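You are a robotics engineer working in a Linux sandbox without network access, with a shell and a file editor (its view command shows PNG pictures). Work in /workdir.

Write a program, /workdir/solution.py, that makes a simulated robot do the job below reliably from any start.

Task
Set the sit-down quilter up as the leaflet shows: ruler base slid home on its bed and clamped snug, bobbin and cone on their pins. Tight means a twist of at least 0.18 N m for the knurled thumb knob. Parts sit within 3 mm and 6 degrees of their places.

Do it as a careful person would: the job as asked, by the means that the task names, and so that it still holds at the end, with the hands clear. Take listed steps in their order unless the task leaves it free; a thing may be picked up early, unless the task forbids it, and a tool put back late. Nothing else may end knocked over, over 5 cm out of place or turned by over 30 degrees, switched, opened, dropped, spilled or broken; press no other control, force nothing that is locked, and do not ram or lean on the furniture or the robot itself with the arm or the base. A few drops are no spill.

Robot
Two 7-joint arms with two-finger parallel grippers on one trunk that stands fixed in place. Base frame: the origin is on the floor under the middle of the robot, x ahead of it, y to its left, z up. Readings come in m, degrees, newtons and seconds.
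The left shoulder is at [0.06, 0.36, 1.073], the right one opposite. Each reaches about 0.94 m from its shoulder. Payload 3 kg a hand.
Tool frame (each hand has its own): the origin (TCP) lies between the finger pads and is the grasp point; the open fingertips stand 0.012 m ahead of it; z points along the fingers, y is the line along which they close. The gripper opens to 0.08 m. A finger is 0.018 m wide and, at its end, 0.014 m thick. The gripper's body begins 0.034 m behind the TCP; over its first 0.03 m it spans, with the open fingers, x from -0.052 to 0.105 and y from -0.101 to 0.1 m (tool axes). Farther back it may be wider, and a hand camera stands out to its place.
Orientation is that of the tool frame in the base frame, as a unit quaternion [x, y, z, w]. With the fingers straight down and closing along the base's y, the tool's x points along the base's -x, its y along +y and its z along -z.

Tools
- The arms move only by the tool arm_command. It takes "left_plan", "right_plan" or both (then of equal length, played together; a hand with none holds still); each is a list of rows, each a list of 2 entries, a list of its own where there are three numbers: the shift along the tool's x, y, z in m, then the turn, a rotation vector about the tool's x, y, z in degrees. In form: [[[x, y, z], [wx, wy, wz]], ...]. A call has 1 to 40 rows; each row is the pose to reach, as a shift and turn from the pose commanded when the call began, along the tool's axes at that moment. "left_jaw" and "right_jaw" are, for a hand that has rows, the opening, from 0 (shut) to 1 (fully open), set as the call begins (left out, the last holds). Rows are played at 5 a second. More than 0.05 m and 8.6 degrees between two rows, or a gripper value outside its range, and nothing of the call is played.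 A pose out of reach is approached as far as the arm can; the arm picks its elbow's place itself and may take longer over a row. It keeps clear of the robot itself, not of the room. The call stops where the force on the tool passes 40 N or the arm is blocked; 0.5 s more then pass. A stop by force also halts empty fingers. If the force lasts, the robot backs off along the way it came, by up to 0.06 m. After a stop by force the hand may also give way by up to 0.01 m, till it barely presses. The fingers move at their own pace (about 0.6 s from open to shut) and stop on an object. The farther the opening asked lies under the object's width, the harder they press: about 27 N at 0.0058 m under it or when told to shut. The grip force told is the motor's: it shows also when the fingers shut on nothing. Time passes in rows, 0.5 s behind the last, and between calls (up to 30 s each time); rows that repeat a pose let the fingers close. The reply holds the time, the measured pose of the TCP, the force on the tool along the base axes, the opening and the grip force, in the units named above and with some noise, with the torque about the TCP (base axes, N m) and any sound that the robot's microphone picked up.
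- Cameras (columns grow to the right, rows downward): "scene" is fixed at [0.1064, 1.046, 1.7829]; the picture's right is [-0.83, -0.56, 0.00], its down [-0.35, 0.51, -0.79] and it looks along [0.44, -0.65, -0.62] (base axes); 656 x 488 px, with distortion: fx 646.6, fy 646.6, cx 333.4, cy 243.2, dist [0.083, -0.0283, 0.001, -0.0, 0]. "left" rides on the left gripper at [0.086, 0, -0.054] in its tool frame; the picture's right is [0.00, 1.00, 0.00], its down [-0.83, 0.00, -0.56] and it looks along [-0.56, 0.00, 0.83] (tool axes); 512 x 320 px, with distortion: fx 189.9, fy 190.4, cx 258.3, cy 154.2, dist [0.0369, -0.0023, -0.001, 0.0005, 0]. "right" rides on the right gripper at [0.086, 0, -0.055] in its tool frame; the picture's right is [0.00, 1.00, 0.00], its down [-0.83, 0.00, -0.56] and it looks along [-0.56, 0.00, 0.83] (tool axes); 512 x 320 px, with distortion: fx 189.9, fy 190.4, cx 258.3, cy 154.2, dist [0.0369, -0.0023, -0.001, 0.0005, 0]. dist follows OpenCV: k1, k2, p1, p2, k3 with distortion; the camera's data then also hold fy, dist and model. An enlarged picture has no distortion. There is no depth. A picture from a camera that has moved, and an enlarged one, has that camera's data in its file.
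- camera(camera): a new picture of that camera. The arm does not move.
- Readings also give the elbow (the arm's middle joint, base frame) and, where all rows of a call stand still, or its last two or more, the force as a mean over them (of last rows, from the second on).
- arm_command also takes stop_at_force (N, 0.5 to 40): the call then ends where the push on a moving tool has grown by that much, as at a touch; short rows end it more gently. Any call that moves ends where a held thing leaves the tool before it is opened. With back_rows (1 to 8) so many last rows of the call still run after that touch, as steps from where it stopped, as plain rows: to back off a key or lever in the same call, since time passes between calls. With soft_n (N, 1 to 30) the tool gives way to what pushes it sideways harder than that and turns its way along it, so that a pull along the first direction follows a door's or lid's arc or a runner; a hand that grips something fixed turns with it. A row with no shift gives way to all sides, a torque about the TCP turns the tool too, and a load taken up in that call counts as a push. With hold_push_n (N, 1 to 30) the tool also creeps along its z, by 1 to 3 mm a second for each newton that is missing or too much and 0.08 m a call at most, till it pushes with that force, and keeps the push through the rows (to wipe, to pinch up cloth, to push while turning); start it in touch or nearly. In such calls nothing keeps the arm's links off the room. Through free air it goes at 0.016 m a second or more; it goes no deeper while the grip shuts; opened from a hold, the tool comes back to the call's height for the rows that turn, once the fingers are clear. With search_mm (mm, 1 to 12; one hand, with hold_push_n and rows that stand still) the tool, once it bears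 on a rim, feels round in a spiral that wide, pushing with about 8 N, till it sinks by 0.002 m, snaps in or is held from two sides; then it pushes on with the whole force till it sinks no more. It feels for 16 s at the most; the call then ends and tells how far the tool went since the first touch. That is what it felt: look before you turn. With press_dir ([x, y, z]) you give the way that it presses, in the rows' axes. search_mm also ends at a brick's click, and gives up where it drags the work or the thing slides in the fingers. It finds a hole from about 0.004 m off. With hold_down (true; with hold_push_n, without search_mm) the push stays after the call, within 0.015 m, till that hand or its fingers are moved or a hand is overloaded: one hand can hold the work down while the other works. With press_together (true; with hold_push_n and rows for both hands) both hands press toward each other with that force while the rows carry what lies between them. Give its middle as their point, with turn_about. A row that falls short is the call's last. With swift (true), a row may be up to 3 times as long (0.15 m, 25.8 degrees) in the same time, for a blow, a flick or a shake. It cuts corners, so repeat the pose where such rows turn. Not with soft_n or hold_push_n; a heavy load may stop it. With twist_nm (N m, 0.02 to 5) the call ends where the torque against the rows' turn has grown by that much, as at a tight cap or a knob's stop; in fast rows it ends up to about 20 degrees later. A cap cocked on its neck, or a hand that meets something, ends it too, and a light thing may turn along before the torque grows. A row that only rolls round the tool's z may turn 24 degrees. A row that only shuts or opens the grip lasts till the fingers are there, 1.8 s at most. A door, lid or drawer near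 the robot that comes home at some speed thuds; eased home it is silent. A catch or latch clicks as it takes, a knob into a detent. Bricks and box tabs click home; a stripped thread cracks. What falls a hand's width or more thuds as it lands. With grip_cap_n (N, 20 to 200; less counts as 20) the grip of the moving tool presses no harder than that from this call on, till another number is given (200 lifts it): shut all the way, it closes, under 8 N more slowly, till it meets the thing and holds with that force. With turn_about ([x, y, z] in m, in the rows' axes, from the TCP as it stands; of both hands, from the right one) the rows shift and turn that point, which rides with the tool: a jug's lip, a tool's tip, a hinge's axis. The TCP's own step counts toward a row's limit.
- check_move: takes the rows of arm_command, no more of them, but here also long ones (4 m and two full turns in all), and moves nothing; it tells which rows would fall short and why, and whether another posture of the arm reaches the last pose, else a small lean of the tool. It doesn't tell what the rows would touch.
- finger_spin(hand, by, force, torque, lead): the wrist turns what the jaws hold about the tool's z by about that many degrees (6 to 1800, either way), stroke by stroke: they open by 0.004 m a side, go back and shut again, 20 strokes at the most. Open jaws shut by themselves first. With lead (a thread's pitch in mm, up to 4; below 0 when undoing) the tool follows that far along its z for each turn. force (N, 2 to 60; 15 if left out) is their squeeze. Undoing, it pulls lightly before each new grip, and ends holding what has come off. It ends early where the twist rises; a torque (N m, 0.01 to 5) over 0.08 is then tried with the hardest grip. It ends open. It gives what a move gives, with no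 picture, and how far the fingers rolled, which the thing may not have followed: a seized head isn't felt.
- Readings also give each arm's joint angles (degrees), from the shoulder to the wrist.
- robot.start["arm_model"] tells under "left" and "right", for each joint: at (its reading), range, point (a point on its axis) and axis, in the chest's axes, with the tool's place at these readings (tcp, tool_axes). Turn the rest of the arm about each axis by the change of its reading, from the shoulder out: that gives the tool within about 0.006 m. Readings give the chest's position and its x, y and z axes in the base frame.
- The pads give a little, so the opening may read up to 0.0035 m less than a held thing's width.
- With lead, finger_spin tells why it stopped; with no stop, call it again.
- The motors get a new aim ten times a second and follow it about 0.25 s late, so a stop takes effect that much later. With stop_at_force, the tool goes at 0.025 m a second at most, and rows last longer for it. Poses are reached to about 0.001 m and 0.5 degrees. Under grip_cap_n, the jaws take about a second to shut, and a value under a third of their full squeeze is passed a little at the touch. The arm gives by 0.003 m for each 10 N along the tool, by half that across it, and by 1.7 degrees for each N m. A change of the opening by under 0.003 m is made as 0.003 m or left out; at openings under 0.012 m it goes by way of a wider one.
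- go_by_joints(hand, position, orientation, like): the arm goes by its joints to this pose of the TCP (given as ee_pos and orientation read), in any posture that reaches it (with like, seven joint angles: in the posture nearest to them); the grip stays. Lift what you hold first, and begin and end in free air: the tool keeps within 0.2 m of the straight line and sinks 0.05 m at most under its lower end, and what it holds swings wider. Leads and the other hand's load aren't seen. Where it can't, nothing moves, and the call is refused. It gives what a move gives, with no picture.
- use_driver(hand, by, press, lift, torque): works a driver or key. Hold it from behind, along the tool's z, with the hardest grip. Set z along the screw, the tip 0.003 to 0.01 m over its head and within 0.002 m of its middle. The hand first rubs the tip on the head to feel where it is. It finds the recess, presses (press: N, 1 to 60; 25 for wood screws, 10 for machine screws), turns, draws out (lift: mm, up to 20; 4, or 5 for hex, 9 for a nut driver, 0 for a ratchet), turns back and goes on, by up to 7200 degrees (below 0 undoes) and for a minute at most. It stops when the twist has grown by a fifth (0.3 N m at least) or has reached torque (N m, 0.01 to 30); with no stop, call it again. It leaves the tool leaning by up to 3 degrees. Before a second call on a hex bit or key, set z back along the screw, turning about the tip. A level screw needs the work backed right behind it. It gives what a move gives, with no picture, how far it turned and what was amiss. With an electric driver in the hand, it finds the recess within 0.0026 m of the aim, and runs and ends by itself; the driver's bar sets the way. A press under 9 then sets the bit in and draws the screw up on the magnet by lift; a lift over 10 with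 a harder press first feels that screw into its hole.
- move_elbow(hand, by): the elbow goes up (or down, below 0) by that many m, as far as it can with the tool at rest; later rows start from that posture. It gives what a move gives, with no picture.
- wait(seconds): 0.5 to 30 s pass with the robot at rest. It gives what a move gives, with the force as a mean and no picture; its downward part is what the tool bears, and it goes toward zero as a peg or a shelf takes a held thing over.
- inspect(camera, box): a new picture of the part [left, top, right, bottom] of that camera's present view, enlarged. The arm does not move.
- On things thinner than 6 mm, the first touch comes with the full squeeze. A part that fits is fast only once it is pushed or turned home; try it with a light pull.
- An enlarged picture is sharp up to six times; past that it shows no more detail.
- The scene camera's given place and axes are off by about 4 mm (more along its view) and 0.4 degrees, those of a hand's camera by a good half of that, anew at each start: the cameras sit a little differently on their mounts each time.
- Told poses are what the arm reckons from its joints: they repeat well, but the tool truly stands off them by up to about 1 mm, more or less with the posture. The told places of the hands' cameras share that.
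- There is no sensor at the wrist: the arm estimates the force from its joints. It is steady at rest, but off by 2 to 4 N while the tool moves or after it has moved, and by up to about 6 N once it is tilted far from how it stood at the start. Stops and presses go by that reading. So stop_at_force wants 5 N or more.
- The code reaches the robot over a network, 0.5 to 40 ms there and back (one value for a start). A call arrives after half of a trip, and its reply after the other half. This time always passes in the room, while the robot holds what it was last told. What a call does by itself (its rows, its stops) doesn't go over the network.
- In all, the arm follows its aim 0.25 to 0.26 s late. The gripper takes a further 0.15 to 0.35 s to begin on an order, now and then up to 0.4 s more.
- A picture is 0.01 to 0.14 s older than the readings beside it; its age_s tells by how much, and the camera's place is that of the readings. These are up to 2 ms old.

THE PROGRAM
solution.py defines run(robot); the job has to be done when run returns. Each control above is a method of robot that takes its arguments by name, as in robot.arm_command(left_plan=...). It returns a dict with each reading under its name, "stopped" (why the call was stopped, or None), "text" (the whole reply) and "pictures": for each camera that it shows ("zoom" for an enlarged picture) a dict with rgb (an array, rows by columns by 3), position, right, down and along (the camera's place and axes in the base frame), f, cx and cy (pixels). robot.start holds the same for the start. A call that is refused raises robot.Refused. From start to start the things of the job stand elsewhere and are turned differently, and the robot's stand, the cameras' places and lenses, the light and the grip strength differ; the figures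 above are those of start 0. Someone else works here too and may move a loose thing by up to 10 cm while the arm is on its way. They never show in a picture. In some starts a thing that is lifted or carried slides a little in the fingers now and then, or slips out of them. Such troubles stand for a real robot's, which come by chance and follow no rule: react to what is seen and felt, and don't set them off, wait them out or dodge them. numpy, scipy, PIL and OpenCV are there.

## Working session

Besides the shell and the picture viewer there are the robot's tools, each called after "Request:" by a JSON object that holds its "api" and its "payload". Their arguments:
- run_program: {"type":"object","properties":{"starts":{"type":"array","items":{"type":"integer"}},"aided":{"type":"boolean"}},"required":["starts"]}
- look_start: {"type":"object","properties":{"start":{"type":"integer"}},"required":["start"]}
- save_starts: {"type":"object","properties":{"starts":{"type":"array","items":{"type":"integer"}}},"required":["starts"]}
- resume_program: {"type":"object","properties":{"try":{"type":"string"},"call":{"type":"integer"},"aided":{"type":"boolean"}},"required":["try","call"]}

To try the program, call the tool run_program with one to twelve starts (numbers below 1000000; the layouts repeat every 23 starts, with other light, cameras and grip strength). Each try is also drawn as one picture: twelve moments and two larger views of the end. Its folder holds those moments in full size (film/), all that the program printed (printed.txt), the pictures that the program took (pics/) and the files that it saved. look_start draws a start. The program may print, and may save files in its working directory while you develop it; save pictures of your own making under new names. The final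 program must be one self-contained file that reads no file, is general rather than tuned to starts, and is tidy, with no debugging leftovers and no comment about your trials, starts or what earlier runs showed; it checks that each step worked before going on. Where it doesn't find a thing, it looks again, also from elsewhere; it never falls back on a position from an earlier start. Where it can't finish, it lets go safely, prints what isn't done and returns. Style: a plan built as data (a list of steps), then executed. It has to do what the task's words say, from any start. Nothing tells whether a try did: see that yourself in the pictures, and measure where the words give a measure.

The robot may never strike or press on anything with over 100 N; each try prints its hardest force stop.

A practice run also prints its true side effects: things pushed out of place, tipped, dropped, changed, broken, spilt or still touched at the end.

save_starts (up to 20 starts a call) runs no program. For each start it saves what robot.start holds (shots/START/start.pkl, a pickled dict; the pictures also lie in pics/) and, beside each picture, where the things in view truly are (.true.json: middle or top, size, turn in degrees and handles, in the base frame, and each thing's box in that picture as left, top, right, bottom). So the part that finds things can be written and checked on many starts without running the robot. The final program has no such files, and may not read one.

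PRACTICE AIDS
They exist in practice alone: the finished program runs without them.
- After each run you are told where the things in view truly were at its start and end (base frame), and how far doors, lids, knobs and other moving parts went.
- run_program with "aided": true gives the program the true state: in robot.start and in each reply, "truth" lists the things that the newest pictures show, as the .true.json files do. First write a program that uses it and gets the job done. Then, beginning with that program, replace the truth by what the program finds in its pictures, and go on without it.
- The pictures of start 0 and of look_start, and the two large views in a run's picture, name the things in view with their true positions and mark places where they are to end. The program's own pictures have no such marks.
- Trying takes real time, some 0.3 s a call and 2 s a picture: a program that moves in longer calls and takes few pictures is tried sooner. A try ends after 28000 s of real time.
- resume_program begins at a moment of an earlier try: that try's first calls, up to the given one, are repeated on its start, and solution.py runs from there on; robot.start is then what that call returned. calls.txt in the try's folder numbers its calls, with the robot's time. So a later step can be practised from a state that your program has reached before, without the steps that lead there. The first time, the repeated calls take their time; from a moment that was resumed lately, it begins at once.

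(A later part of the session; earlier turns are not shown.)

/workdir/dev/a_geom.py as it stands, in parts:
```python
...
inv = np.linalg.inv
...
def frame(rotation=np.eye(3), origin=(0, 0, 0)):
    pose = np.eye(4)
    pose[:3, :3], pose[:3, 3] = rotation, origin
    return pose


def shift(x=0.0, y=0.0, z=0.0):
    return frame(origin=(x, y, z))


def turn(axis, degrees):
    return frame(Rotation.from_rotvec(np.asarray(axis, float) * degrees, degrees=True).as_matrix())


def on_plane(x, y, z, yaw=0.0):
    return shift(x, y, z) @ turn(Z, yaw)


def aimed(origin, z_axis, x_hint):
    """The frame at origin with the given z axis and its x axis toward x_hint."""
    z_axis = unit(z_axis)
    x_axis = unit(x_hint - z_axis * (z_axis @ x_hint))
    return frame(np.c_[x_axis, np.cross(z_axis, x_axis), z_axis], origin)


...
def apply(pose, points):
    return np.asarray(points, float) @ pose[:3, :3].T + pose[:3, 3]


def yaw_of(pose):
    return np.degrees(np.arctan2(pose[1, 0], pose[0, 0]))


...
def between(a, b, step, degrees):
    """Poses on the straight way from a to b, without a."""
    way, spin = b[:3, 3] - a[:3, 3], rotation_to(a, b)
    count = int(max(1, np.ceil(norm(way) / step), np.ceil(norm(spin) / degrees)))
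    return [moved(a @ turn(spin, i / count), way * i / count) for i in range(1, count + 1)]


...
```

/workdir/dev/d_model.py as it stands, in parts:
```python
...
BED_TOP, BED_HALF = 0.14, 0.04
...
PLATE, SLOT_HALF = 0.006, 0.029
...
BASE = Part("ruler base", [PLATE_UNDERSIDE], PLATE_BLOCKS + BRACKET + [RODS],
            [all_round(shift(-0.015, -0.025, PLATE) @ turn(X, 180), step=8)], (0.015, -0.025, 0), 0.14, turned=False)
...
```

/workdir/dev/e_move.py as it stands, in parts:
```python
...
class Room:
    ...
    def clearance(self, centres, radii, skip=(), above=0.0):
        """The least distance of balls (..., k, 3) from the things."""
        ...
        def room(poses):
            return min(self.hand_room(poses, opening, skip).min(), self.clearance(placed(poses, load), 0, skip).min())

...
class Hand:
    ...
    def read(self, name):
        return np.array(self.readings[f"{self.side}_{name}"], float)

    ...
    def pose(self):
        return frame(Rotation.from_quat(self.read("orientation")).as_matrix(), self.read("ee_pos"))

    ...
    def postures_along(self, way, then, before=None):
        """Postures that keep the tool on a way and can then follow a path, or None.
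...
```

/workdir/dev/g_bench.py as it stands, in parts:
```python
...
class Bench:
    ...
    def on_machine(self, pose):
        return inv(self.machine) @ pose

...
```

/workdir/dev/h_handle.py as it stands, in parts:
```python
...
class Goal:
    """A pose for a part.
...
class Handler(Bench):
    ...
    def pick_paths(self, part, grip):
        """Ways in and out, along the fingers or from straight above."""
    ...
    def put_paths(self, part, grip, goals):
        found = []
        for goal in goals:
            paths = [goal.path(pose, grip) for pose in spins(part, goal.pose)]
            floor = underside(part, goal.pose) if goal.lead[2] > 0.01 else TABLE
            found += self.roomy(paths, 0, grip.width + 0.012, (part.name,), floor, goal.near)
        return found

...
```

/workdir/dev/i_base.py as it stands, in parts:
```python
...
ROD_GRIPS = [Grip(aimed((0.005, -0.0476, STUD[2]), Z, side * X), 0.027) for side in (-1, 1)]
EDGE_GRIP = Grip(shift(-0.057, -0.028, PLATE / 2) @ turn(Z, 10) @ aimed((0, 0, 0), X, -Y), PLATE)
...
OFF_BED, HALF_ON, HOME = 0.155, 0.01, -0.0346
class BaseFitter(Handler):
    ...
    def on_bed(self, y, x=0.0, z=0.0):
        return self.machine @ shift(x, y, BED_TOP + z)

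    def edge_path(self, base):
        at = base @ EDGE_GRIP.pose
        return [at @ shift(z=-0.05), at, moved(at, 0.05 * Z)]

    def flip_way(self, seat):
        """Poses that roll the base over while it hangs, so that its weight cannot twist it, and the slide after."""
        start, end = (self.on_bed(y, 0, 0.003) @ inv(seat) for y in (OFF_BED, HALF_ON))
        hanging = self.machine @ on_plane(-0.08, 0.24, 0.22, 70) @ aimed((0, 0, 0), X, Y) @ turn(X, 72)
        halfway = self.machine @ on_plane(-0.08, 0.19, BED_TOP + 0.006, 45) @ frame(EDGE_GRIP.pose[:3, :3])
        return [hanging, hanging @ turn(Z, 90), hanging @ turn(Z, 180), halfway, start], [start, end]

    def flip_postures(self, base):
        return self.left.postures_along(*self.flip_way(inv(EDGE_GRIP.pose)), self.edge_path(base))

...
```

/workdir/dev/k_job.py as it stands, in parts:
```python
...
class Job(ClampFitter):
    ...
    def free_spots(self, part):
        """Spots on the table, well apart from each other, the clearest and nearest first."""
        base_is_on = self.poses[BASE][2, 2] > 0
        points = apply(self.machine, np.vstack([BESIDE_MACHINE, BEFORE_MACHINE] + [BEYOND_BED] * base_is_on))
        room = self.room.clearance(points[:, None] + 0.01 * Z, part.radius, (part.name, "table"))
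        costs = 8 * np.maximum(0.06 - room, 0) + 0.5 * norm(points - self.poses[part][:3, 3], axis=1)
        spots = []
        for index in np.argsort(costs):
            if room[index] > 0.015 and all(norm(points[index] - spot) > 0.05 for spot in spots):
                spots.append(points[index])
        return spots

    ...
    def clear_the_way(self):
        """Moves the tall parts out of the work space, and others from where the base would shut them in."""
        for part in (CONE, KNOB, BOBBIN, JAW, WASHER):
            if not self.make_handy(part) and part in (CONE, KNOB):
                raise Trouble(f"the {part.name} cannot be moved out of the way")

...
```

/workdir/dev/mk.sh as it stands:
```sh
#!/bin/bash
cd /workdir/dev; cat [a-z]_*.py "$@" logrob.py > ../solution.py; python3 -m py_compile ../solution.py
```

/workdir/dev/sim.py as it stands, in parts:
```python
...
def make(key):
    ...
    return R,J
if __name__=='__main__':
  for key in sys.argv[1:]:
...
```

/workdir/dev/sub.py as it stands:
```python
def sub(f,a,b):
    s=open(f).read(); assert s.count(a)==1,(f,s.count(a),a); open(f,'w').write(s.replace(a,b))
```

```bash
cd /workdir/dev; cat i_base.py j_clamp.py; cat devlib.py tr.sh last.sh sub.py
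```

```text
# ---------------------------------------------------------------- the ruler base

ROD_GRIPS = [Grip(aimed((0.005, -0.0476, STUD[2]), Z, side * X), 0.027) for side in (-1, 1)]
EDGE_GRIP = Grip(shift(-0.057, -0.028, PLATE / 2) @ turn(Z, 10) @ aimed((0, 0, 0), X, -Y), PLATE)
# How far off the bed's end the base is: before it goes on, where the hand lets go of it, and at home.
OFF_BED, HALF_ON, HOME = 0.155, 0.01, -0.0346


class BaseFitter(Handler):
    """Turns the ruler base over and slides it on to the bed."""

    def on_bed(self, y, x=0.0, z=0.0):
        return self.machine @ shift(x, y, BED_TOP + z)

    def edge_path(self, base):
        at = base @ EDGE_GRIP.pose
        return [at @ shift(z=-0.05), at, moved(at, 0.05 * Z)]

    def flip_way(self, seat):
        """Poses that roll the base over while it hangs, so that its weight cannot twist it, and the slide after."""
        start, end = (self.on_bed(y, 0, 0.003) @ inv(seat) for y in (OFF_BED, HALF_ON))
        hanging = self.machine @ on_plane(-0.08, 0.24, 0.22, 70) @ aimed((0, 0, 0), X, Y) @ turn(X, 72)
        halfway = self.machine @ on_plane(-0.08, 0.19, BED_TOP + 0.006, 45) @ frame(EDGE_GRIP.pose[:3, :3])
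        return [hanging, hanging @ turn(Z, 90), hanging @ turn(Z, 180), halfway, start], [start, end]

    def flip_postures(self, base):
        return self.left.postures_along(*self.flip_way(inv(EDGE_GRIP.pose)), self.edge_path(base))

    def bring_to_edge(self):
        """Lays the upturned base over the table's edge, where its plate can be gripped."""
        places = [self.machine @ on_plane(self.table_front - 0.021, y, PLATE, yaw) @ turn(X, 180)
                  @ shift(*-EDGE_GRIP.pose[:2, 3]) for y in (0.22, 0.25, 0.28) for yaw in (55, 50, 60, 45, 70)]
        if any(np.less(apart(place, self.poses[BASE]), (0.008, 6)).all() for place in places):
            return
        for place in places:
            room = self.room.clearance(apply(place, BASE.corners), 0, (BASE.name, "table"))
            if room > 0.01 and self.flip_postures(place) is not None:
                fetched = self.fetch(BASE, ROD_GRIPS, [Goal(place)], [self.left])
                if fetched:
                    self.put_down(*fetched)
                    self.left.go(moved(self.left.aim, 0.11 * Z))
                    return self.look_again(self.left, BASE)
        raise Trouble("the ruler base cannot be brought to the table's edge")

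    def turn_over(self):
        """Takes the base by its edge and brings it, right side up, before the bed's free end."""
        hand, path = self.left, self.edge_path(self.poses[BASE])
        postures = self.flip_postures(self.poses[BASE])
        if postures is None:
            raise Trouble("the left arm cannot turn the ruler base over")
        hand.travel(path, EDGE_GRIP.opening, postures[0])
        if not self.grasp(hand, BASE, EDGE_GRIP):
            hand.go(path[0])
            self.forget(BASE)
            raise Trouble("the ruler base's edge could not be gripped")
        hand.go(path[2], step=0.008)
        hand.hop_along(postures[2:])
        self.check_hold(hand)

    def sight_plate(self, base, freedom):
        """Looks down on needle plate and ruler base. Renews the machine's pose and gives the base's."""
        hand, middle = self.right, apply(self.machine, (0, 0, BED_TOP))
        eyes = apply(self.machine, [(-0.13, -0.06, 0.4), (-0.17, -0.1, 0.4), (-0.2, -0.14, 0.38), (-0.2, -0.06, 0.3)])
        if not self.face(hand, middle, eyes):
            raise Trouble("the right hand cannot look at the bed")
        views = [hand.look(apply(base, BASE.middle), 0.14), hand.look(middle, 0.07)]
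        hiders = [block.at(self.left.pose) for block in self.left.finger_blocks() + [CAMERA]] + self.hiders(BASE.name)
        machine, share = fit([NEEDLE_PLATE], self.machine, views, level(0.004), 0.005)
        print("  needle", round(share, 2), self.on_machine(machine)[:3, 3] * 1000)  # dev
        if share > 0.5:
            self.place_machine(machine)
        seen, share = fit([PLATE_TOP], base, views, freedom, 0.008, hiders, shift(*apply(base, EDGE_GRIP.pose[:3, 3])))
        print("  plate", round(share, 2), apply(inv(base), seen[:3, 3]) * 1000, rotation_to(base, seen), self.on_machine(seen)[:3, 3] * 1000)  # dev
        if share < 0.4:
            raise Trouble("the ruler base is not seen at the bed")
        return seen

    def slide_on(self):
        """Slides the held base along the bed until it rests there."""
        hand = self.left
        for x, z in ((0.0005, 0.0012), (0.0015, 0.002), (0.0015, 0), (-0.0005, 0.003)):
            seen = self.sight_plate(hand.load, level(0.006, 0.0005, 4, 0.3))
            if not np.less(apart(seen, hand.load), (0.0015, 0.8)).all():
                hand.seat = inv(hand.pose) @ seen
            start, *way = (pose @ inv(hand.seat) for pose in (
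                self.on_bed(OFF_BED, x, z + 0.002), self.on_bed(0.128, x, z + 0.002), self.on_bed(0.118, x, z),
                self.on_bed(HALF_ON, x, z), self.on_bed(HALF_ON)))
            hand.go(start, step=0.01)
            hand.settle(start)
            if not hand.slide(*way, step=0.005, stop_at_force=12) or self.on_machine(hand.load)[1, 3] < HALF_ON + 0.02:
                return self.let_go_of_plate()
            hand.go(moved(hand.aim, (start[1, 3] - hand.aim[1, 3]) * Y), start, step=0.008)
        raise Trouble("the ruler base does not go on to the bed")

    def let_go_of_plate(self):
        hand, pose = self.left, self.left.load
        hand.fingers(0.024)
        hand.part = None
        self.note(BASE, pose)
        hand.go(moved(hand.aim, self.machine[:3, :3] @ (-0.05, 0.005, 0)), step=0.012)

    def put_base_on(self):
        self.locate(BASE)
        self.bring_to_edge()
        self.turn_over()
        self.slide_on()
        self.stand_by(self.right)

    def push_home(self):
        """Pushes the base along the bed by its shut end until its slot meets the needle plate."""
        def pusher(y, z=0.0):
            return self.on_bed(y + SHUT_END + 0.009, 0, 0.007 + z) @ aimed((0, 0, 0), -Z, Y)

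        hand, begin = self.left, self.on_machine(self.poses[BASE])[1, 3] + 0.015
        path = [pusher(begin, 0.04), pusher(begin), pusher(HOME), pusher(HOME + 0.01), pusher(HOME + 0.01, 0.05)]
        self.stand_by(self.right)
        hand.travel(path, 0.04)
        hand.go(path[1])
        hand.slide(pusher(HOME + 0.004), step=0.005, stop_at_force=12)
        hand.slide(pusher(HOME - 0.004), step=0.001, stop_at_force=7)
        reached = max(self.on_machine(hand.pose)[1, 3] - SHUT_END - 0.009, HOME)
        hand.go(pusher(reached + 0.01), pusher(reached + 0.01, 0.05))
        self.note(BASE, self.on_bed(reached))
        self.stand_by(hand)
        self.check_home()

    def check_home(self):
        seen = self.sight_plate(self.poses[BASE], level(0.004, 0, 1))
        self.note(BASE, seen)
        if norm(apply(inv(self.on_bed(HOME)), seen[:3, 3])) > 0.002:
            raise Trouble("the ruler base is not home")


# ---------------------------------------------------------------- the clamp

class Fitting:
    """How a part goes on to the stud.

    entry is its pose as it meets the stud's tip, in the base's axes. It is pushed on to the given depth,
    and is well on from the depth called enough. It may be twisted so far either way to ease it.
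    """

    def __init__(self, entry, grips, depth, enough, twist):
        self.entry, self.grips, self.depth, self.enough, self.twist = entry, grips, depth, enough, twist


THREAD_START, THREAD_END, THREAD_PITCH = 0.018, 0.0254, 0.00125
FITTINGS = {
    JAW: Fitting(aimed((-JAW_THICK, 0.002, 0.025), -X, -Y),
                 [from_above(0.052, 0.002 - JAW_THICK, tilt, (0, y), -90, 10 * abs(y + 0.01) + tilt / 150)
                  for tilt in (-10, -20, -28) for y in (-0.01, 0, -0.02)], 0.039, 0.032, 0),
    WASHER: Fitting(aimed((0, 0, 0), -X, Z),
                    [from_above(0.0218, 0.0008, tilt, cost=tilt / 150) for tilt in (-10, -20, -28)], 0.0135, 0.011, 8),
    KNOB: Fitting(aimed((-KNOB_LENGTH, 0, 0), X, -Z),
                  [Grip(shift(0.004) @ across(0.028, 0.01, tilt, 0).pose, 0.028, cost)
                   for tilt, cost in ((133, 0), (125, 0.1))], THREAD_START, 0.015, 18)}
# A thumb knob that holds this twist (N m) in so many strokes running is tight; the pads slip soon after.
TWIST, TIGHT_STROKES, MOST_STROKES = 0.3, 5, 140


class ClampFitter(BaseFitter):
    """Puts jaw, washer and knob on the ruler base's stud and tightens the knob."""

    def on_stud(self, part, base, depth):
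        return base @ shift(*STUD) @ shift(depth) @ FITTINGS[part].entry

    def stud_goal(self, part):
        fitting, base = FITTINGS[part], self.on_bed(HOME)
        return Goal(self.on_stud(part, base, fitting.depth - 0.004), -(fitting.depth + 0.014) * base[:3, 0],
                    (BASE.name, "machine"), fitting.twist)

    def push_on(self, hand, pose):
        """Pushes the held part on to the stud; where it misses, tries a little higher and lower."""
        part, start = hand.part, hand.aim
        spin = frame((inv(self.stud_goal(part).pose) @ pose)[:3, :3])
        for height in (0.0004, 0.002, -0.0014, 0.0036, -0.003):
            base = self.sight(hand, ROD_ENDS, self.poses[BASE], [STUD, GUIDE], level(0.003, 0.001, 0.3), (BASE.name,))
            self.note(BASE, base)
            self.check_hold(hand)

            def tool(depth, rise=0.0, twist=0.0):
                seat = self.on_stud(part, moved(base, (height + rise) * Z), depth) @ turn(Z, twist) @ spin
                return seat @ inv(hand.seat)

            depth = self.feel_along(hand, tool, FITTINGS[part])
            if depth >= FITTINGS[part].enough:
                hand.go(tool(depth - 0.0005))
                self.release(hand)
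                return self.confirm(hand, part, self.on_stud(part, base, depth), 0.006)
            hand.go(tool(-0.008), start, step=0.003)
        raise Trouble(f"the {part.name} does not go on to the stud")

    def feel_along(self, hand, tool, fitting):
        """Advances step by step, easing the part where it catches; tells how deep it went freely.

        The loose base tips under a light push, so a catch shows only as a small, steady force.
        """
        def push_at(depth):
            stopped = hand.slide(tool(depth, rise), step=0.001, stop_at_force=8)
            if not hand.holding:
                raise Trouble(f"the {hand.part.name} has left the fingers")
            return np.inf if stopped else -hand.read("mean force") @ self.machine[:3, 0]

        hand.go(tool(-0.008), step=0.008)
        hand.settle(tool(-0.008))
        rise, catches, free_depth = 0.0, 0, 0.0
        unloaded = min(np.median([push_at(depth) for depth in (-0.005, -0.003, -0.001)]), 5)
        for depth in np.linspace(0.0015, fitting.depth, int(fitting.depth / 0.0022) + 2):
            push = push_at(depth) - unloaded
            print("   feel", round(depth * 1000, 1), round(push, 1), np.round(hand.read("mean force"), 1))  # dev
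            if push < 3.5:
                free_depth = depth
            elif depth >= fitting.enough + 0.002 or catches == 2 + int(depth / 0.009):
                return free_depth
            else:
                rise, catches = 0.0007, catches + 1
                hand.slide(*[tool(depth, rise, k * fitting.twist) for k in (-1, 1, 0)], degrees=5)
        return free_depth

    def strokes(self):
        """The hand, and its pose for a depth and a twist, that turn the knob farthest in one stroke."""
        base = self.poses[BASE] @ shift(0, min(HOME + 0.001 - self.on_machine(self.poses[BASE])[1, 3], 0) - 0.0003)
        knob = self.on_stud(KNOB, base, THREAD_END)
        hands = sorted(self.hands, key=lambda hand: norm(hand.pose[:3, 3] - knob[:3, 3]))
        for hand, twist, grip in itertools.product(hands, (25, 18, 10), FITTINGS[KNOB].grips):
            goal = Goal(knob, -0.008 * base[:3, 0], (BASE.name,), twist)
            paths = sorted(self.put_paths(KNOB, grip, [goal]), key=lambda option: apart(hand.pose, option[1][1])[1])
            for _, path in paths:
                if hand.posture_for(path[-1:] + path)[0] > 0.15:
                    return hand, grip, twist, path
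        raise Trouble("no hand can turn the knob")

    def tighten(self):
        """Screws the knob on stroke by stroke until it is finger tight."""
        hand, grip, twist, path = self.strokes()
        knob, opening = path[1] @ inv(grip.pose), grip.width + 0.008

        def stroke(first, last, depth, gain):
            return [knob @ shift(z=depth + k * gain - THREAD_END) @ turn(Z, first + k * (last - first)) @ grip.pose
                    for k in np.linspace(0, 1, int(abs(last - first) / 6) + 2)]

        self.stand_by(hand.other)
        hand.travel(path[-1:] + path, grip.opening)
        hand.go(*stroke(0, -twist, THREAD_START, 0), step=0.008, stop_at_force=15)
        depth, held = THREAD_START, 0
        for count in range(MOST_STROKES):
            hand.aim = moved(hand.aim, 0.3 * (hand.pose[:3, 3] - hand.aim[:3, 3]))
            forth = stroke(-twist, twist, depth, 0.0006)
            hand.send(forth[:1] * 6, 0)
            if abs(hand.gap - grip.width) > 0.004:
                break
            felt = hand.send(forth[1:], twist_nm=TWIST)
            held = held + 1 if felt else 0
            print("   stroke", count, held, round(depth * 1000, 1), hand.read("force"), hand.read("wrist_torque"), hand.read("grasp_force"))  # dev
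            if felt:
                hand.slide(forth[-1], degrees=5)
            if held == TIGHT_STROKES:
                break
            depth = min(depth + THREAD_PITCH * twist / 180, THREAD_END)
            hand.send([hand.aim] * 6 + stroke(twist, -twist, depth, 0), opening)
        hand.fingers(opening)
        hand.go(path[1], path[-1], step=0.012)
        self.note(KNOB, knob)
        if held < TIGHT_STROKES:
            raise Trouble("the knob does not come tight")
        self.confirm(hand, KNOB, knob, 0.0025)
import pickle,glob,numpy as np
def readlog(d):
    if isinstance(d,int): d=sorted(glob.glob('/workdir/runs/%03d_*'%d))[0]
    out=[]
    with open(d+'/log.pkl','rb') as f:
        while True:
            try: out.append(pickle.load(f))
            except EOFError: return out
def grid(ims,cols,name='a'):
    from PIL import Image
    h=max(i.shape[0] for i in ims); w=max(i.shape[1] for i in ims)
    M=np.zeros((h*((len(ims)+cols-1)//cols),w*cols,3),np.uint8)
    for k,i in enumerate(ims): M[h*(k//cols):h*(k//cols)+i.shape[0],w*(k%cols):w*(k%cols)+i.shape[1]]=i if i.ndim==3 else i[...,None]
    Image.fromarray(M).save('/workdir/pics/%s.png'%name)
np.set_printoptions(precision=4,suppress=True,linewidth=160)
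import cv2
def draw(G,view,features,pose,hiders=(),k=1,im=None):
    im=cv2.resize(view.rgb.astype(np.uint8),None,fx=k,fy=k,interpolation=cv2.INTER_CUBIC) if im is None else im
    for f in features:
        p,n=G['visible_edges'](f,pose,view,4,hiders)
        for u in (view.project(G['apply'](pose,p))+0.5)*k-0.5:
            im[int(round(u[1])),int(round(u[0]))]=(255,0,0)
            if k>1: im[int(round(u[1]))+1,int(round(u[0]))]=(255,0,0)
    return im
def toolpose(G,r,h): return G['frame'](G['Rotation'].from_quat(r[h+'_orientation']).as_matrix(),r[h+'_ee_pos'])

show=grid
#!/bin/bash
# tr.sh [dir] : trace without the plain moves
d=${1:-$(ls -d /workdir/runs/*_start* | tail -1)}; grep -v '^\[' $d/trace.txt | cut -c1-${W:-220}; grep -E 'STOP|REFUSED' $d/trace.txt | cut -c1-260
#!/bin/bash
# last.sh [n pics] [cols] : montage of the last n zooms of the newest run
cd /workdir/dev; python3 - "$@" <<'P'
import sys,glob,devlib as D,os
a=sys.argv[1:]; n=int(a[0]) if a else 6; cols=int(a[1]) if len(a)>1 else 3
d=a[2] if len(a)>2 else sorted(glob.glob('/workdir/runs/*_start*'))[-1]
L=D.readlog(d); z=[(i,r['pictures']['zoom']['rgb']) for i,(nm,k,r) in enumerate(L) if nm=='inspect'][-n:]
import cv2
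z=[(i,p if p.shape[1]==512 else cv2.resize(p,(430,320),interpolation=cv2.INTER_AREA)) for i,p in z]
print(d,[i for i,_ in z]); D.show([p for _,p in z],cols)
P
def sub(f,a,b):
    s=open(f).read(); assert s.count(a)==1,(f,s.count(a),a); open(f,'w').write(s.replace(a,b))
```

View /workdir/start0/pics/000_scene.png

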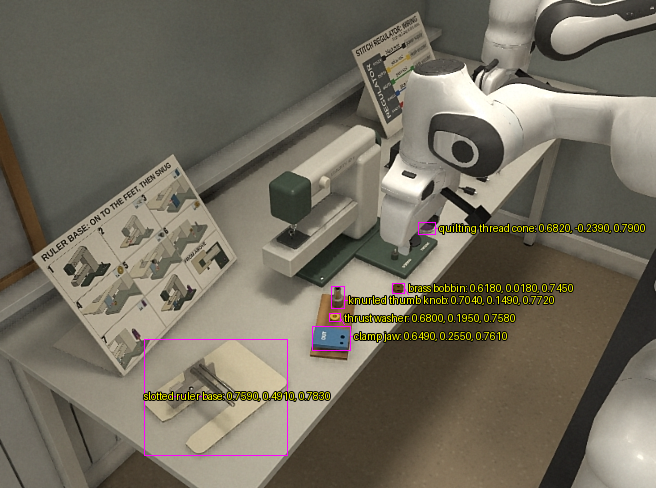

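```bash
cd /workdir/dev; export OMP_NUM_THREADS=1; python3 - <<'P'
from sub import sub
sub('k_job.py','base_is_on = self.poses[BASE][2, 2] > 0','base_is_on = bool(self.poses[BASE][2, 2] > 0)')
P
timeout 550 python3 sim.py 0 2>&1 | cut -c1-400 | tail -20; cut -c1-200 /tmp/sim_0.txt
```

```text
0 M(0.83,0.21) bob(-212,-188) con(-147,-445) FAIL 2 the ruler base cannot be brought to the table's edge 10s calls 24 high 0.05 knobL 
STEP clear the way
plan cone right 0.08 1 5 [[0.0, 0.0, -1.0], [0.0, 0.0, -1.0]]
plan knob left 0.91 1 5 [[0.68, -0.0, -0.73], [0.68, -0.0, -0.73]]
plan knob left 0.52 1 6 [[0.56, -0.39, -0.73], [0.68, -0.0, -0.73]]
plan knob left 1.5 1 6 [[0.47, 0.33, -0.82], [0.57, -0.0, -0.82]]
plan knob left 1.66 1 8 [[0.2, 0.54, -0.82], [0.57, -0.0, -0.82]]
plan knob left 0.38 1 6 [[0.68, -0.0, -0.73], [0.68, -0.0, -0.73]]
plan knob left 0.55 1 6 [[0.56, -0.39, -0.73], [0.68, -0.0, -0.73]]
plan knob left 0.51 1 6 [[0.56, 0.39, -0.73], [0.68, -0.0, -0.73]]
plan knob left 0.63 1 8 [[0.23, -0.64, -0.73], [0.68, -0.0, -0.73]]
plan knob left 0.71 1 8 [[0.23, 0.64, -0.73], [0.68, -0.0, -0.73]]
plan knob left 0.62 1 10 [[0.91, 0.24, -0.34], [-0.28, 0.2, -0.94]]
plan bobbin right 0.17 1 5 [[0.0, 0.0, -1.0], [0.0, 0.0, -1.0]]
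plan clamp jaw left 0.48 1 12 [[-0.3, -0.16, -0.94], [0.94, -0.0, -0.34]]
plan washer left 0.65 1 17 [[0.15, -0.09, -0.98], [0.98, -0.0, -0.17]]
STEP put the ruler base on the bed
```

```bash
cd /workdir/dev; export OMP_NUM_THREADS=1; cat > t40.py <<'P'
src=open('/workdir/dev/sim.py').read().split("if __name__")[0]; exec(src)
R,J=make(sys.argv[1]); R.step=1
with contextlib.redirect_stdout(io.StringIO()): J.clear_the_way()
for p,v in J.poses.items(): print(p.name, J.on_machine(v)[:3,3]*1000, round(yaw_of(v)))
self=J
places = [self.machine @ on_plane(self.table_front - 0.021, y, PLATE, yaw) @ turn(X, 180) @ shift(*-EDGE_GRIP.pose[:2, 3]) for y in (0.22, 0.25, 0.28) for yaw in (55, 50, 60, 45, 70)]
for pl in places:
    print(round(float(self.room.clearance(apply(pl, BASE.corners), 0, (BASE.name, "table"))),3), self.flip_postures(pl) is not None, [len(self.put_paths(BASE,g,[Goal(pl)])) for g in ROD_GRIPS],[len(self.pick_paths(BASE,g)) for g in ROD_GRIPS])
P
python3 t40.py 0 | cut -c1-200; grep -n "def \|flip" old/i_base.py | head -40; ls old
```

```text
ruler base [-90.6122 261.9518   6.    ] -8
clamp jaw [-181.7525   48.3955   26.    ] -62
washer [-150.6046  -11.5279   16.    ] 0
knob [-236.383   -88.5285   13.1   ] 141
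bobbin [-212.168  -188.6802    0.    ] 0
cone [-147.5344 -445.5216    0.    ] 0
parts board [-158.1896    3.256     0.    ] -62
0.048 False [1, 1] [2, 2]
0.045 False [1, 1] [2, 2]
0.052 False [1, 1] [2, 2]
0.043 False [1, 1] [2, 2]
0.063 False [1, 1] [2, 2]
0.074 False [1, 1] [2, 2]
0.072 False [1, 1] [2, 2]
0.079 False [1, 1] [2, 2]
0.07 False [1, 1] [2, 2]
0.093 False [1, 1] [2, 2]
0.102 False [1, 1] [2, 2]
0.098 False [1, 1] [2, 2]
0.107 False [1, 1] [2, 2]
0.096 False [1, 1] [2, 2]
0.122 False [1, 1] [2, 2]
13:    def on_bed(self, y, x=0.0, z=0.0):
16:    def edge_path(self, base):
20:    def bring_to_edge(self):
27:        def carry(grip):
39:    def take_by_edge(self):
48:    def turn_over(self):
59:    def sight_plate(self, base):
a_geom.py
b_kin.py
c_vis.py
d_model.py
e_move.py
f_find.py
g_bench.py
h_handle.py
i_base.py
j_clamp.py
```

```bash
cd /workdir/dev; sed -n 1,60p old/i_base.py; grep -n "def postures_along" -A32 old/e_move.py
```

```text
# ---------------------------------------------------------------- the ruler base

ROD_GRIPS = [Grip(aimed((0.005, -0.0476, STUD[2]), Z, side * X), 0.027) for side in (-1, 1)]
EDGE_GRIP = Grip(shift(-0.057, -0.028, PLATE / 2) @ turn(Z, 10) @ aimed((0, 0, 0), X, -Y), PLATE)
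HOME = -0.0346


class BaseFitter(Handler):
    """Turns the ruler base over and slides it on to the bed."""

    def on_bed(self, y, x=0.0, z=0.0):
        return self.machine @ shift(x, y, BED_TOP + z)

    def edge_path(self, base):
        at = base @ EDGE_GRIP.pose
        return [at @ shift(z=-0.05), at, moved(at, 0.05 * Z)]

    def bring_to_edge(self):
        """Lays the upturned base over the table's edge, where its plate can be gripped."""
        hand = self.left
        places = [self.machine @ on_plane(self.table_front - 0.021, 0.22, PLATE, yaw) @ turn(X, 180)
                  @ shift(*-EDGE_GRIP.pose[:2, 3]) for yaw in (50, 55, 60)]
        place = max(places, key=lambda place: min(hand.posture_for(self.edge_path(place))[0], 0.8))

        def carry(grip):
            return [moved(self.poses[BASE] @ grip.pose, 0.05 * Z), moved(place @ grip.pose, 0.05 * Z), place @ grip.pose,
                    moved(place @ grip.pose, 0.15 * Z)]

        self.take(BASE, ROD_GRIPS, lambda hand, grip: hand.posture_for(carry(grip))[0], [hand], carry)
        goal = place @ inv(hand.seat)
        hand.go(moved(goal, 0.05 * Z), step=0.02, degrees=5)
        hand.go(moved(goal, 0.012 * Z), step=0.015)
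        hand.slide(moved(goal, -0.001 * Z), step=0.004, stop_at_force=10)
        self.release(hand, 0.05, 0.15)
        self.look_again(hand, BASE)

    def take_by_edge(self):
        hand = self.left
        path = self.edge_path(self.poses[BASE])
        hand.travel(path, EDGE_GRIP.opening)
        if not self.grasp(hand, BASE, EDGE_GRIP):
            hand.go(path[0])
            raise Trouble("the ruler base's edge could not be gripped")
        hand.go(path[2], step=0.008)

    def turn_over(self):
        """Rolls the base over while it hangs from the fingers, so that its weight cannot twist it in them."""
        hand = self.left
        start, home = (self.on_bed(y, 0, 0.003) @ inv(hand.seat) for y in (0.155, HOME))
        hanging = self.machine @ on_plane(-0.08, 0.24, 0.22, 70) @ aimed((0, 0, 0), X, Y) @ turn(X, 72)
        halfway = self.machine @ on_plane(-0.08, 0.19, BED_TOP + 0.006, 45) @ frame(EDGE_GRIP.pose[:3, :3])
        for joints in hand.postures_along([hanging, hanging @ turn(Z, 90), hanging @ turn(Z, 180), halfway, start],
                                          [start, home]):
            hand.hop(joints)
        self.check_hold(hand)

    def sight_plate(self, base):
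        """The right hand's look at plate and needle plate; gives the base's pose and renews the machine's."""
349:    def postures_along(self, way, then, before=None):
350-        """Postures that keep the tool on a way and can then follow a path, or None.
351-
352-        They begin at the present posture or, to plan ahead, at any from which the path before can be followed.
353-        """
354-        def toll(good, weight):
355-            return weight * (1 - good) ** 2 + 1000 * (good < 0.12)
356-
357-        ways, costs = self.joints[None, None], np.zeros(1)
358-        if before:
359-            starts = self.kin.solutions(before[0], 4.0)
360-            ways = np.stack([starts, self.kin.follow(starts, along(before))[:, -1]], 1)
361-            costs = toll(self.rate(starts, before), 40)
362-        for pose in way:
363-            joints = self.kin.solutions(pose, 2.5)
364-            if not len(joints) or costs.min() > 1000:
365-                return None
366-            good = np.minimum(np.minimum(self.kin.margin(joints) / 15, self.arm_room(joints, not before) / 0.03), 1)
367-            steps = norm(joints[:, None] - ways[:, -1], axis=-1)
368-            totals = costs + (steps / 30) ** 3 + 1000 * (steps > 75)
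369-            ways = np.concatenate([ways[totals.argmin(1)], joints[:, None]], 1)
370-            costs = totals.min(1) + toll(good, 10)
371-        costs += toll(self.rate(ways[:, -1], then), 40)
372-        return ways[costs.argmin()] if costs.min() < 1000 else None
373-
374-    def hop_along(self, postures):
375-        for joints in postures[1:]:
376-            if np.abs(joints - self.joints).max() > 1:
377-                self.hop(joints)
378-
379-    def carry(self, path):
380-        """Brings what the hand holds to the start of a path, low over the table if the arm can."""
381-        for way in self.room.ways(self.aim, path[0], self.gap, apply(self.seat, self.part.corners), ()):
```

```bash
cd /workdir/dev; grep '^\[' ../runs/017_start0/trace.txt | tail -14 | cut -c1-200; cat ../runs/017_start0/calls.txt | tail -5
```

```text
[57] go_ l0 t76 [0.7504,0.4459,0.9597] F[0.6,-0.5,-4.8] M[0.06,0.06,0.17] g0.0059/26.9 q[-12,29,10,97,-28,50,-171]  
[58] go_ l0 t77 [0.7503,0.446,0.9601] F[0.3,0.5,-3.5] M[-0.15,0.31,0.05] g0.0059/26.9 q[-6,29,2,97,-23,49,-189]  
[59] go_ l0 t78 [0.7501,0.4364,0.9462] F[0.8,0.1,-4.5] M[-0.17,0.32,0.14] g0.0059/26.9 q[7,28,-10,103,-38,40,-176]  
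[60] go_ l0 t79 [0.7497,0.4262,0.9298] F[0.7,0.5,-4.8] M[-0.24,0.14,0.16] g0.0059/27.1 q[21,31,-24,106,-56,36,-158]  
[61] go_ l0 t80 [0.7498,0.4159,0.9155] F[-0.1,0.3,-6.7] M[-0.18,0.11,0.01] g0.0059/27.3 q[35,38,-36,107,-71,36,-140]  
[62] go_ l0 t81 [0.7503,0.4066,0.9009] F[0.4,0.1,-6.0] M[-0.2,0.17,0.14] g0.0059/26.4 q[45,47,-44,106,-80,42,-126]  
[63] go_ l0 t82 [0.7503,0.3956,0.8863] F[1.1,-1.8,-7.2] M[-0.13,-0.01,0.28] g0.0059/26.8 q[50,56,-46,104,-86,51,-116]  
[64] go_ l0 t84 [0.758,0.3748,0.8857] F[0.3,-0.1,-7.7] M[-0.13,-0.3,0.08] g0.0059/27.0 q[49,52,-44,108,-108,48,-102]  
[65] go_ l0 t85 [0.7661,0.3538,0.8859] F[0.4,-1.0,-6.3] M[-0.35,-0.05,-0.03] g0.0059/26.3 q[50,52,-46,110,-129,46,-87]  
[66] go_ l0 t86 [0.7737,0.3334,0.8856] F[-0.2,-0.3,-6.1] M[-0.24,-0.09,-0.08] g0.0059/27.0 q[54,55,-50,111,-149,49,-69]  
[67] go_ r0 t88 [0.6416,-0.3692,1.1744] F[0.5,-0.8,0.1] M[0.03,0.07,0.03] g0.0801/0.0 q[6,0,-7,104,2,70,3]  
[68] go_ r0 t90 [0.7474,-0.1216,1.1419] F[0.0,-0.5,-2.0] M[-0.02,-0.02,-0.04] g0.0801/0.0 q[15,26,2,75,11,70,22]  
[69] go_ r0 t91 [0.74,0.1143,1.0789] F[-0.1,-0.4,-0.3] M[0.15,-0.06,0.25] g0.0801/0.1 q[24,52,10,46,22,68,41]  
[70] arm r3 t93 [0.7414,0.1146,1.0784] F[-0.65,-0.84,0.01] M[0.05,-0.1,0.37] g0.0801/0.1 q[24,52,10,45,21,69,41]  
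69 91.3 s go_by_joints
70 93.2 s arm_command
71 93.2 s inspect
72 93.2 s inspect
73 93.2 s inspect
```

```bash
cd /workdir/dev; export OMP_NUM_THREADS=1; grep '^\[' ../runs/017_start0/trace.txt | sed -n '22,48p' | cut -c1-150; python3 - <<'P'
from sub import sub
sub('i_base.py','''    def flip_way(self, seat):
        """Poses that roll the base over while it hangs, so that its weight cannot twist it, and the slide after."""
        start, end = (self.on_bed(y, 0, 0.003) @ inv(seat) for y in (OFF_BED, HALF_ON))
        hanging = self.machine @ on_plane(-0.08, 0.24, 0.22, 70) @ aimed((0, 0, 0), X, Y) @ turn(X, 72)
        halfway = self.machine @ on_plane(-0.08, 0.19, BED_TOP + 0.006, 45) @ frame(EDGE_GRIP.pose[:3, :3])
        return [hanging, hanging @ turn(Z, 90), hanging @ turn(Z, 180), halfway, start], [start, end]

    def flip_postures(self, base):
        return self.left.postures_along(*self.flip_way(inv(EDGE_GRIP.pose)), self.edge_path(base))
''','''    def flip_postures(self, base):
        """Postures that lift the base and roll it over while it hangs, so that its weight cannot twist it."""
        path = self.edge_path(base)
        start, end = (self.on_bed(y, 0, 0.003) @ EDGE_GRIP.pose for y in (OFF_BED, HALF_ON))
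        hanging = self.machine @ on_plane(-0.08, 0.24, 0.22, 70) @ aimed((0, 0, 0), X, Y) @ turn(X, 72)
        halfway = self.machine @ on_plane(-0.08, 0.19, BED_TOP + 0.006, 45) @ frame(EDGE_GRIP.pose[:3, :3])
        stations = [path[-1], hanging, hanging @ turn(Z, 90), hanging @ turn(Z, 180), halfway, start]
        way = [pose for a, b in zip(stations, stations[1:]) for pose in between(a, b, 0.05, 18)]
        return self.left.postures_along(way, [start, end], path)
''')
P
timeout 550 python3 sim.py 0 2>&1 | cut -c1-400 | tail -20; cut -c1-200 /tmp/sim_0.txt | tail -n +16
```

```text
[35] go_ l0 t46 [0.5064,0.3931,0.7428] F[-0.2,-1.8,-2.4] M[-0.07,-0.29,0.09] g0.0499/0.1 q[34,49,-11,140,-114,86,101]  
[36] arm l3 t47 [0.5066,0.3934,0.7428] F[-0.54,-1.71,-1.91] M[-0.08,-0.25,0.03] g0.0359/0.0 q[34,49,-11,140,-114,86,101] {'left_jaw': 0.45} 
[37] arm l9 t50 [0.5441,0.4253,0.7424] F[-0.59,-1.35,-3.04] M[0.08,-0.43,0.07] g0.0359/0.0 q[31,51,-15,136,-120,83,100] {'stop_at_force': 12} 
[38] arm l3 t51 [0.5448,0.4259,0.7437] F[-0.22,-1.57,-3.32] M[0.08,-0.48,0.1] g0.0359/0.0 q[31,50,-15,136,-120,83,100]  
[39] arm l3 t52 [0.5449,0.4257,0.7426] F[0.14,-1.11,-2.82] M[0.0,-0.41,0.11] g0.0359/0.0 q[31,51,-15,135,-120,83,100]  
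[40] arm l6 t55 [0.5449,0.4257,0.7431] F[0.13,-1.68,-1.18] M[0.0,-0.35,0.13] g0.0059/26.7 q[31,51,-15,135,-120,83,100] {'left_jaw': 0.0} 
[41] arm l9 t57 [0.5446,0.4249,0.7926] F[-0.62,-0.86,-7.42] M[-0.13,-0.18,-0.16] g0.0059/27.3 q[32,41,-17,142,-122,81,97]  
[42] go_ l0 t59 [0.5853,0.4296,0.8258] F[0.7,-0.7,-6.4] M[-0.09,-0.1,0.14] g0.0059/27.1 q[8,28,-1,139,-125,67,82]  
[43] go_ l0 t60 [0.6268,0.4335,0.8589] F[-0.4,-0.9,-7.0] M[-0.12,-0.1,0.0] g0.0059/26.6 q[-22,24,24,132,-116,55,64]  
[44] go_ l0 t62 [0.6674,0.4376,0.8929] F[0.8,-0.4,-5.6] M[-0.23,0.01,0.2] g0.0059/26.5 q[-48,31,50,123,-100,53,42]  
[45] go_ l0 t63 [0.7085,0.4415,0.9262] F[0.8,0.9,-5.2] M[-0.3,0.14,0.1] g0.0059/26.8 q[-48,34,50,112,-76,52,23]  
[46] go_ l0 t64 [0.7502,0.4458,0.9594] F[0.2,-0.1,-5.1] M[-0.23,0.03,0.16] g0.0059/26.8 q[-43,40,49,95,-54,62,6]  
[47] go_ l0 t65 [0.7503,0.4461,0.9602] F[0.7,0.0,-5.4] M[-0.04,0.12,0.15] g0.0059/26.8 q[-42,39,48,94,-53,61,-10]  
[48] go_ l0 t66 [0.7504,0.4461,0.9598] F[0.8,0.6,-5.2] M[-0.11,0.21,0.14] g0.0059/27.0 q[-39,37,43,95,-49,59,-26]  
[49] go_ l0 t67 [0.7503,0.4455,0.9597] F[1.3,0.0,-4.3] M[-0.09,0.14,0.24] g0.0059/27.5 q[-38,37,42,95,-49,59,-41]  
[50] go_ l0 t68 [0.7506,0.4451,0.9596] F[1.2,0.3,-5.2] M[-0.08,0.23,0.27] g0.0059/26.9 q[-34,34,36,96,-44,56,-58]  
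[51] go_ l0 t70 [0.7502,0.446,0.9601] F[0.8,-0.3,-4.7] M[-0.07,0.13,0.18] g0.0059/27.2 q[-33,34,35,96,-44,56,-73]  
[52] go_ l0 t70 [0.7501,0.4456,0.9602] F[0.0,-0.2,-4.9] M[-0.04,0.1,0.13] g0.0059/27.3 q[-31,33,33,96,-42,56,-89]  
[53] go_ l0 t72 [0.7499,0.4458,0.9606] F[1.1,0.0,-4.6] M[-0.02,0.31,0.18] g0.0059/27.0 q[-27,32,27,96,-38,54,-106]  
[54] go_ l0 t73 [0.7501,0.4463,0.9598] F[1.6,0.7,-5.0] M[-0.02,0.34,0.14] g0.0059/27.4 q[-25,31,24,96,-37,54,-122]  
[55] go_ l0 t74 [0.7501,0.4465,0.9598] F[0.5,1.1,-4.9] M[-0.26,0.13,0.15] g0.0059/27.0 q[-22,31,22,96,-35,52,-138]  
[56] go_ l0 t75 [0.7504,0.4458,0.9601] F[1.7,1.3,-5.0] M[-0.1,0.35,0.02] g0.0059/26.9 q[-20,30,19,96,-34,52,-154]  
[57] go_ l0 t76 [0.7504,0.4459,0.9597] F[0.6,-0.5,-4.8] M[0.06,0.06,0.17] g0.0059/26.9 q[-12,29,10,97,-28,50,-171]  
[58] go_ l0 t77 [0.7503,0.446,0.9601] F[0.3,0.5,-3.5] M[-0.15,0.31,0.05] g0.0059/26.9 q[-6,29,2,97,-23,49,-189]  
[59] go_ l0 t78 [0.7501,0.4364,0.9462] F[0.8,0.1,-4.5] M[-0.17,0.32,0.14] g0.0059/26.9 q[7,28,-10,103,-38,40,-176]  
[60] go_ l0 t79 [0.7497,0.4262,0.9298] F[0.7,0.5,-4.8] M[-0.24,0.14,0.16] g0.0059/27.1 q[21,31,-24,106,-56,36,-158]  
[61] go_ l0 t80 [0.7498,0.4159,0.9155] F[-0.1,0.3,-6.7] M[-0.18,0.11,0.01] g0.0059/27.3 q[35,38,-36,107,-71,36,-140]  
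0 M(0.83,0.21) bob(-212,-188) con(-147,-445) ok 25s calls 327 high 0.28 knobL baseL baseL  jawL sherL knobL bbinR coneR 
STEP put the ruler base on the bed
plan ruler base left 0.29 1 8 [[-0.0, -0.0, -1.0], [0.0, -0.0, -1.0]]
  needle 1.0 [0. 0. 0.]
  plate 1.0 [ 0. -0. -0.] [0. 0. 0.] [  0. 155. 143.]
STEP slide the ruler base home
  needle 1.0 [0. 0. 0.]
  plate 1.0 [0. 0. 0.] [0. 0. 0.] [  0.  -34.6 140. ]
STEP put the clamp jaw on its rods
plan clamp jaw left 0.48 1 12 [[-0.3, -0.16, -0.94], [0.94, -0.0, -0.34]]
  sight 2 1.0 [0. 0. 0.] [0. 0. 0.]
   feel 1.5 0.0 [0. 0. 0.]
   feel 3.6 0.0 [0. 0. 0.]
   feel 5.7 0.0 [0. 0. 0.]
   feel 7.8 0.0 [0. 0. 0.]
   feel 9.8 0.0 [0. 0. 0.]
   feel 11.9 0.0 [0. 0. 0.]
   feel 14.0 0.0 [0. 0. 0.]
   feel 16.1 0.0 [0. 0. 0.]
   feel 18.2 0.0 [0. 0. 0.]
   feel 20.2 0.0 [0. 0. 0.]
   feel 22.3 0.0 [0. 0. 0.]
   feel 24.4 0.0 [0. 0. 0.]
   feel 26.5 0.0 [0. 0. 0.]
   feel 28.6 0.0 [0. 0. 0.]
   feel 30.7 0.0 [0. 0. 0.]
   feel 32.8 0.0 [0. 0. 0.]
   feel 34.8 0.0 [0. 0. 0.]
   feel 36.9 0.0 [0. 0. 0.]
   feel 39.0 0.0 [0. 0. 0.]
STEP put the washer on the stud
plan washer left 0.55 1 27 [[0.3, 0.17, -0.94], [0.94, 0.17, -0.3]]
  sight 2 1.0 [0. 0. 0.] [0. 0. 0.]
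   feel 1.5 0.0 [0. 0. 0.]
   feel 3.2 0.0 [0. 0. 0.]
   feel 4.9 0.0 [0. 0. 0.]
   feel 6.6 0.0 [0. 0. 0.]
   feel 8.4 0.0 [0. 0. 0.]
   feel 10.1 0.0 [0. 0. 0.]
   feel 11.8 0.0 [0. 0. 0.]
   feel 13.5 0.0 [0. 0. 0.]
STEP put the knob on the stud
plan knob left 0.5 1 6 [[0.56, -0.39, -0.73], [0.68, -0.0, -0.73]]
  sight 2 1.0 [0. 0. 0.] [0. 0. 0.]
   feel 1.5 0.0 [0. 0. 0.]
   feel 3.3 0.0 [0. 0. 0.]
   feel 5.2 0.0 [0. 0. 0.]
   feel 7.0 0.0 [0. 0. 0.]
   feel 8.8 0.0 [0. 0. 0.]
   feel 10.7 0.0 [0. 0. 0.]
   feel 12.5 0.0 [0. 0. 0.]
   feel 14.3 0.0 [0. 0. 0.]
   feel 16.2 0.0 [0. 0. 0.]
   feel 18.0 0.0 [0. 0. 0.]
STEP tighten the knob
   stroke 0 1 18.0 [0. 0. 0.] [0. 0. 0.] 0.0
   stroke 1 2 18.2 [0. 0. 0.] [0. 0. 0.] 0.0
   stroke 2 3 18.3 [0. 0. 0.] [0. 0. 0.] 0.0
   stroke 3 4 18.5 [0. 0. 0.] [0. 0. 0.] 0.0
   stroke 4 5 18.7 [0. 0. 0.] [0. 0. 0.] 0.0
STEP put the bobbin on its pin
plan bobbin right 0.17 1 5 [[0.0, 0.0, -1.0], [0.0, 0.0, -1.0]]
  sight 2 1.0 [0. 0. 0.] [0. 0. 0.]
   lowered [-0.   0.  -0.6]
STEP put the cone on its pin
plan cone right 0.08 1 5 [[0.0, 0.0, -1.0], [0.0, 0.0, -1.0]]
  sight 2 1.0 [0. 0. 0.] [0. 0. 0.]
   lowered [ 0.   0.  -0.6]
STEP take the hands clear
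```

```bash
cd /workdir/dev; export OMP_NUM_THREADS=1; ./mk.sh x0.py; (nohup python3 sim.py 1 2 3 4 5 6 7 8 9 10 11 > /tmp/simA.txt 2>&1 &)
```

```text
(no output)
```

Request:
{"api": "run_program", "payload": {"starts": [0]}}

```text
start 0: the program ran to its end; ended at 316 s after 210 calls; force stops 0; side effects: none; picture: runs/032_start0/film.png
truly, at the start (base frame, m): slotted ruler base middle [0.759, 0.491, 0.783], turned 82.0 degrees; clamp jaw middle [0.649, 0.255, 0.761], turned -62.0 degrees; thrust washer middle [0.68, 0.195, 0.758], turned -62.0 degrees; brass bobbin middle [0.618, 0.018, 0.745], turned -83.0 degrees; quilting thread cone middle [0.682, -0.239, 0.79], turned 164.0 degrees; knurled thumb knob middle [0.704, 0.149, 0.772], turned -62.0 degrees
truly, at the end (base frame, m): slotted ruler base middle [0.843, 0.149, 0.842], turned -90.0 degrees; clamp jaw middle [0.649, 0.255, 0.761], turned -62.0 degrees; thrust washer middle [0.68, 0.195, 0.758], turned -62.0 degrees; brass bobbin middle [0.618, 0.018, 0.745], turned -83.0 degrees; quilting thread cone middle [0.682, -0.239, 0.79], turned 164.0 degrees; knurled thumb knob middle [0.598, 0.117, 0.754], turned -124.0 degrees; black plug middle [0.658, -0.542, 0.747], turned 90.0 degrees; black plug middle [0.658, -0.458, 0.747], turned 90.0 degrees
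cpu 23 Stopped: the ruler base is not home. Not done: slide the ruler base home; put the clamp jaw on its rods; put the washer on the stud; put the knob on the stud; tighten the knob; put the bobbin on its p
```

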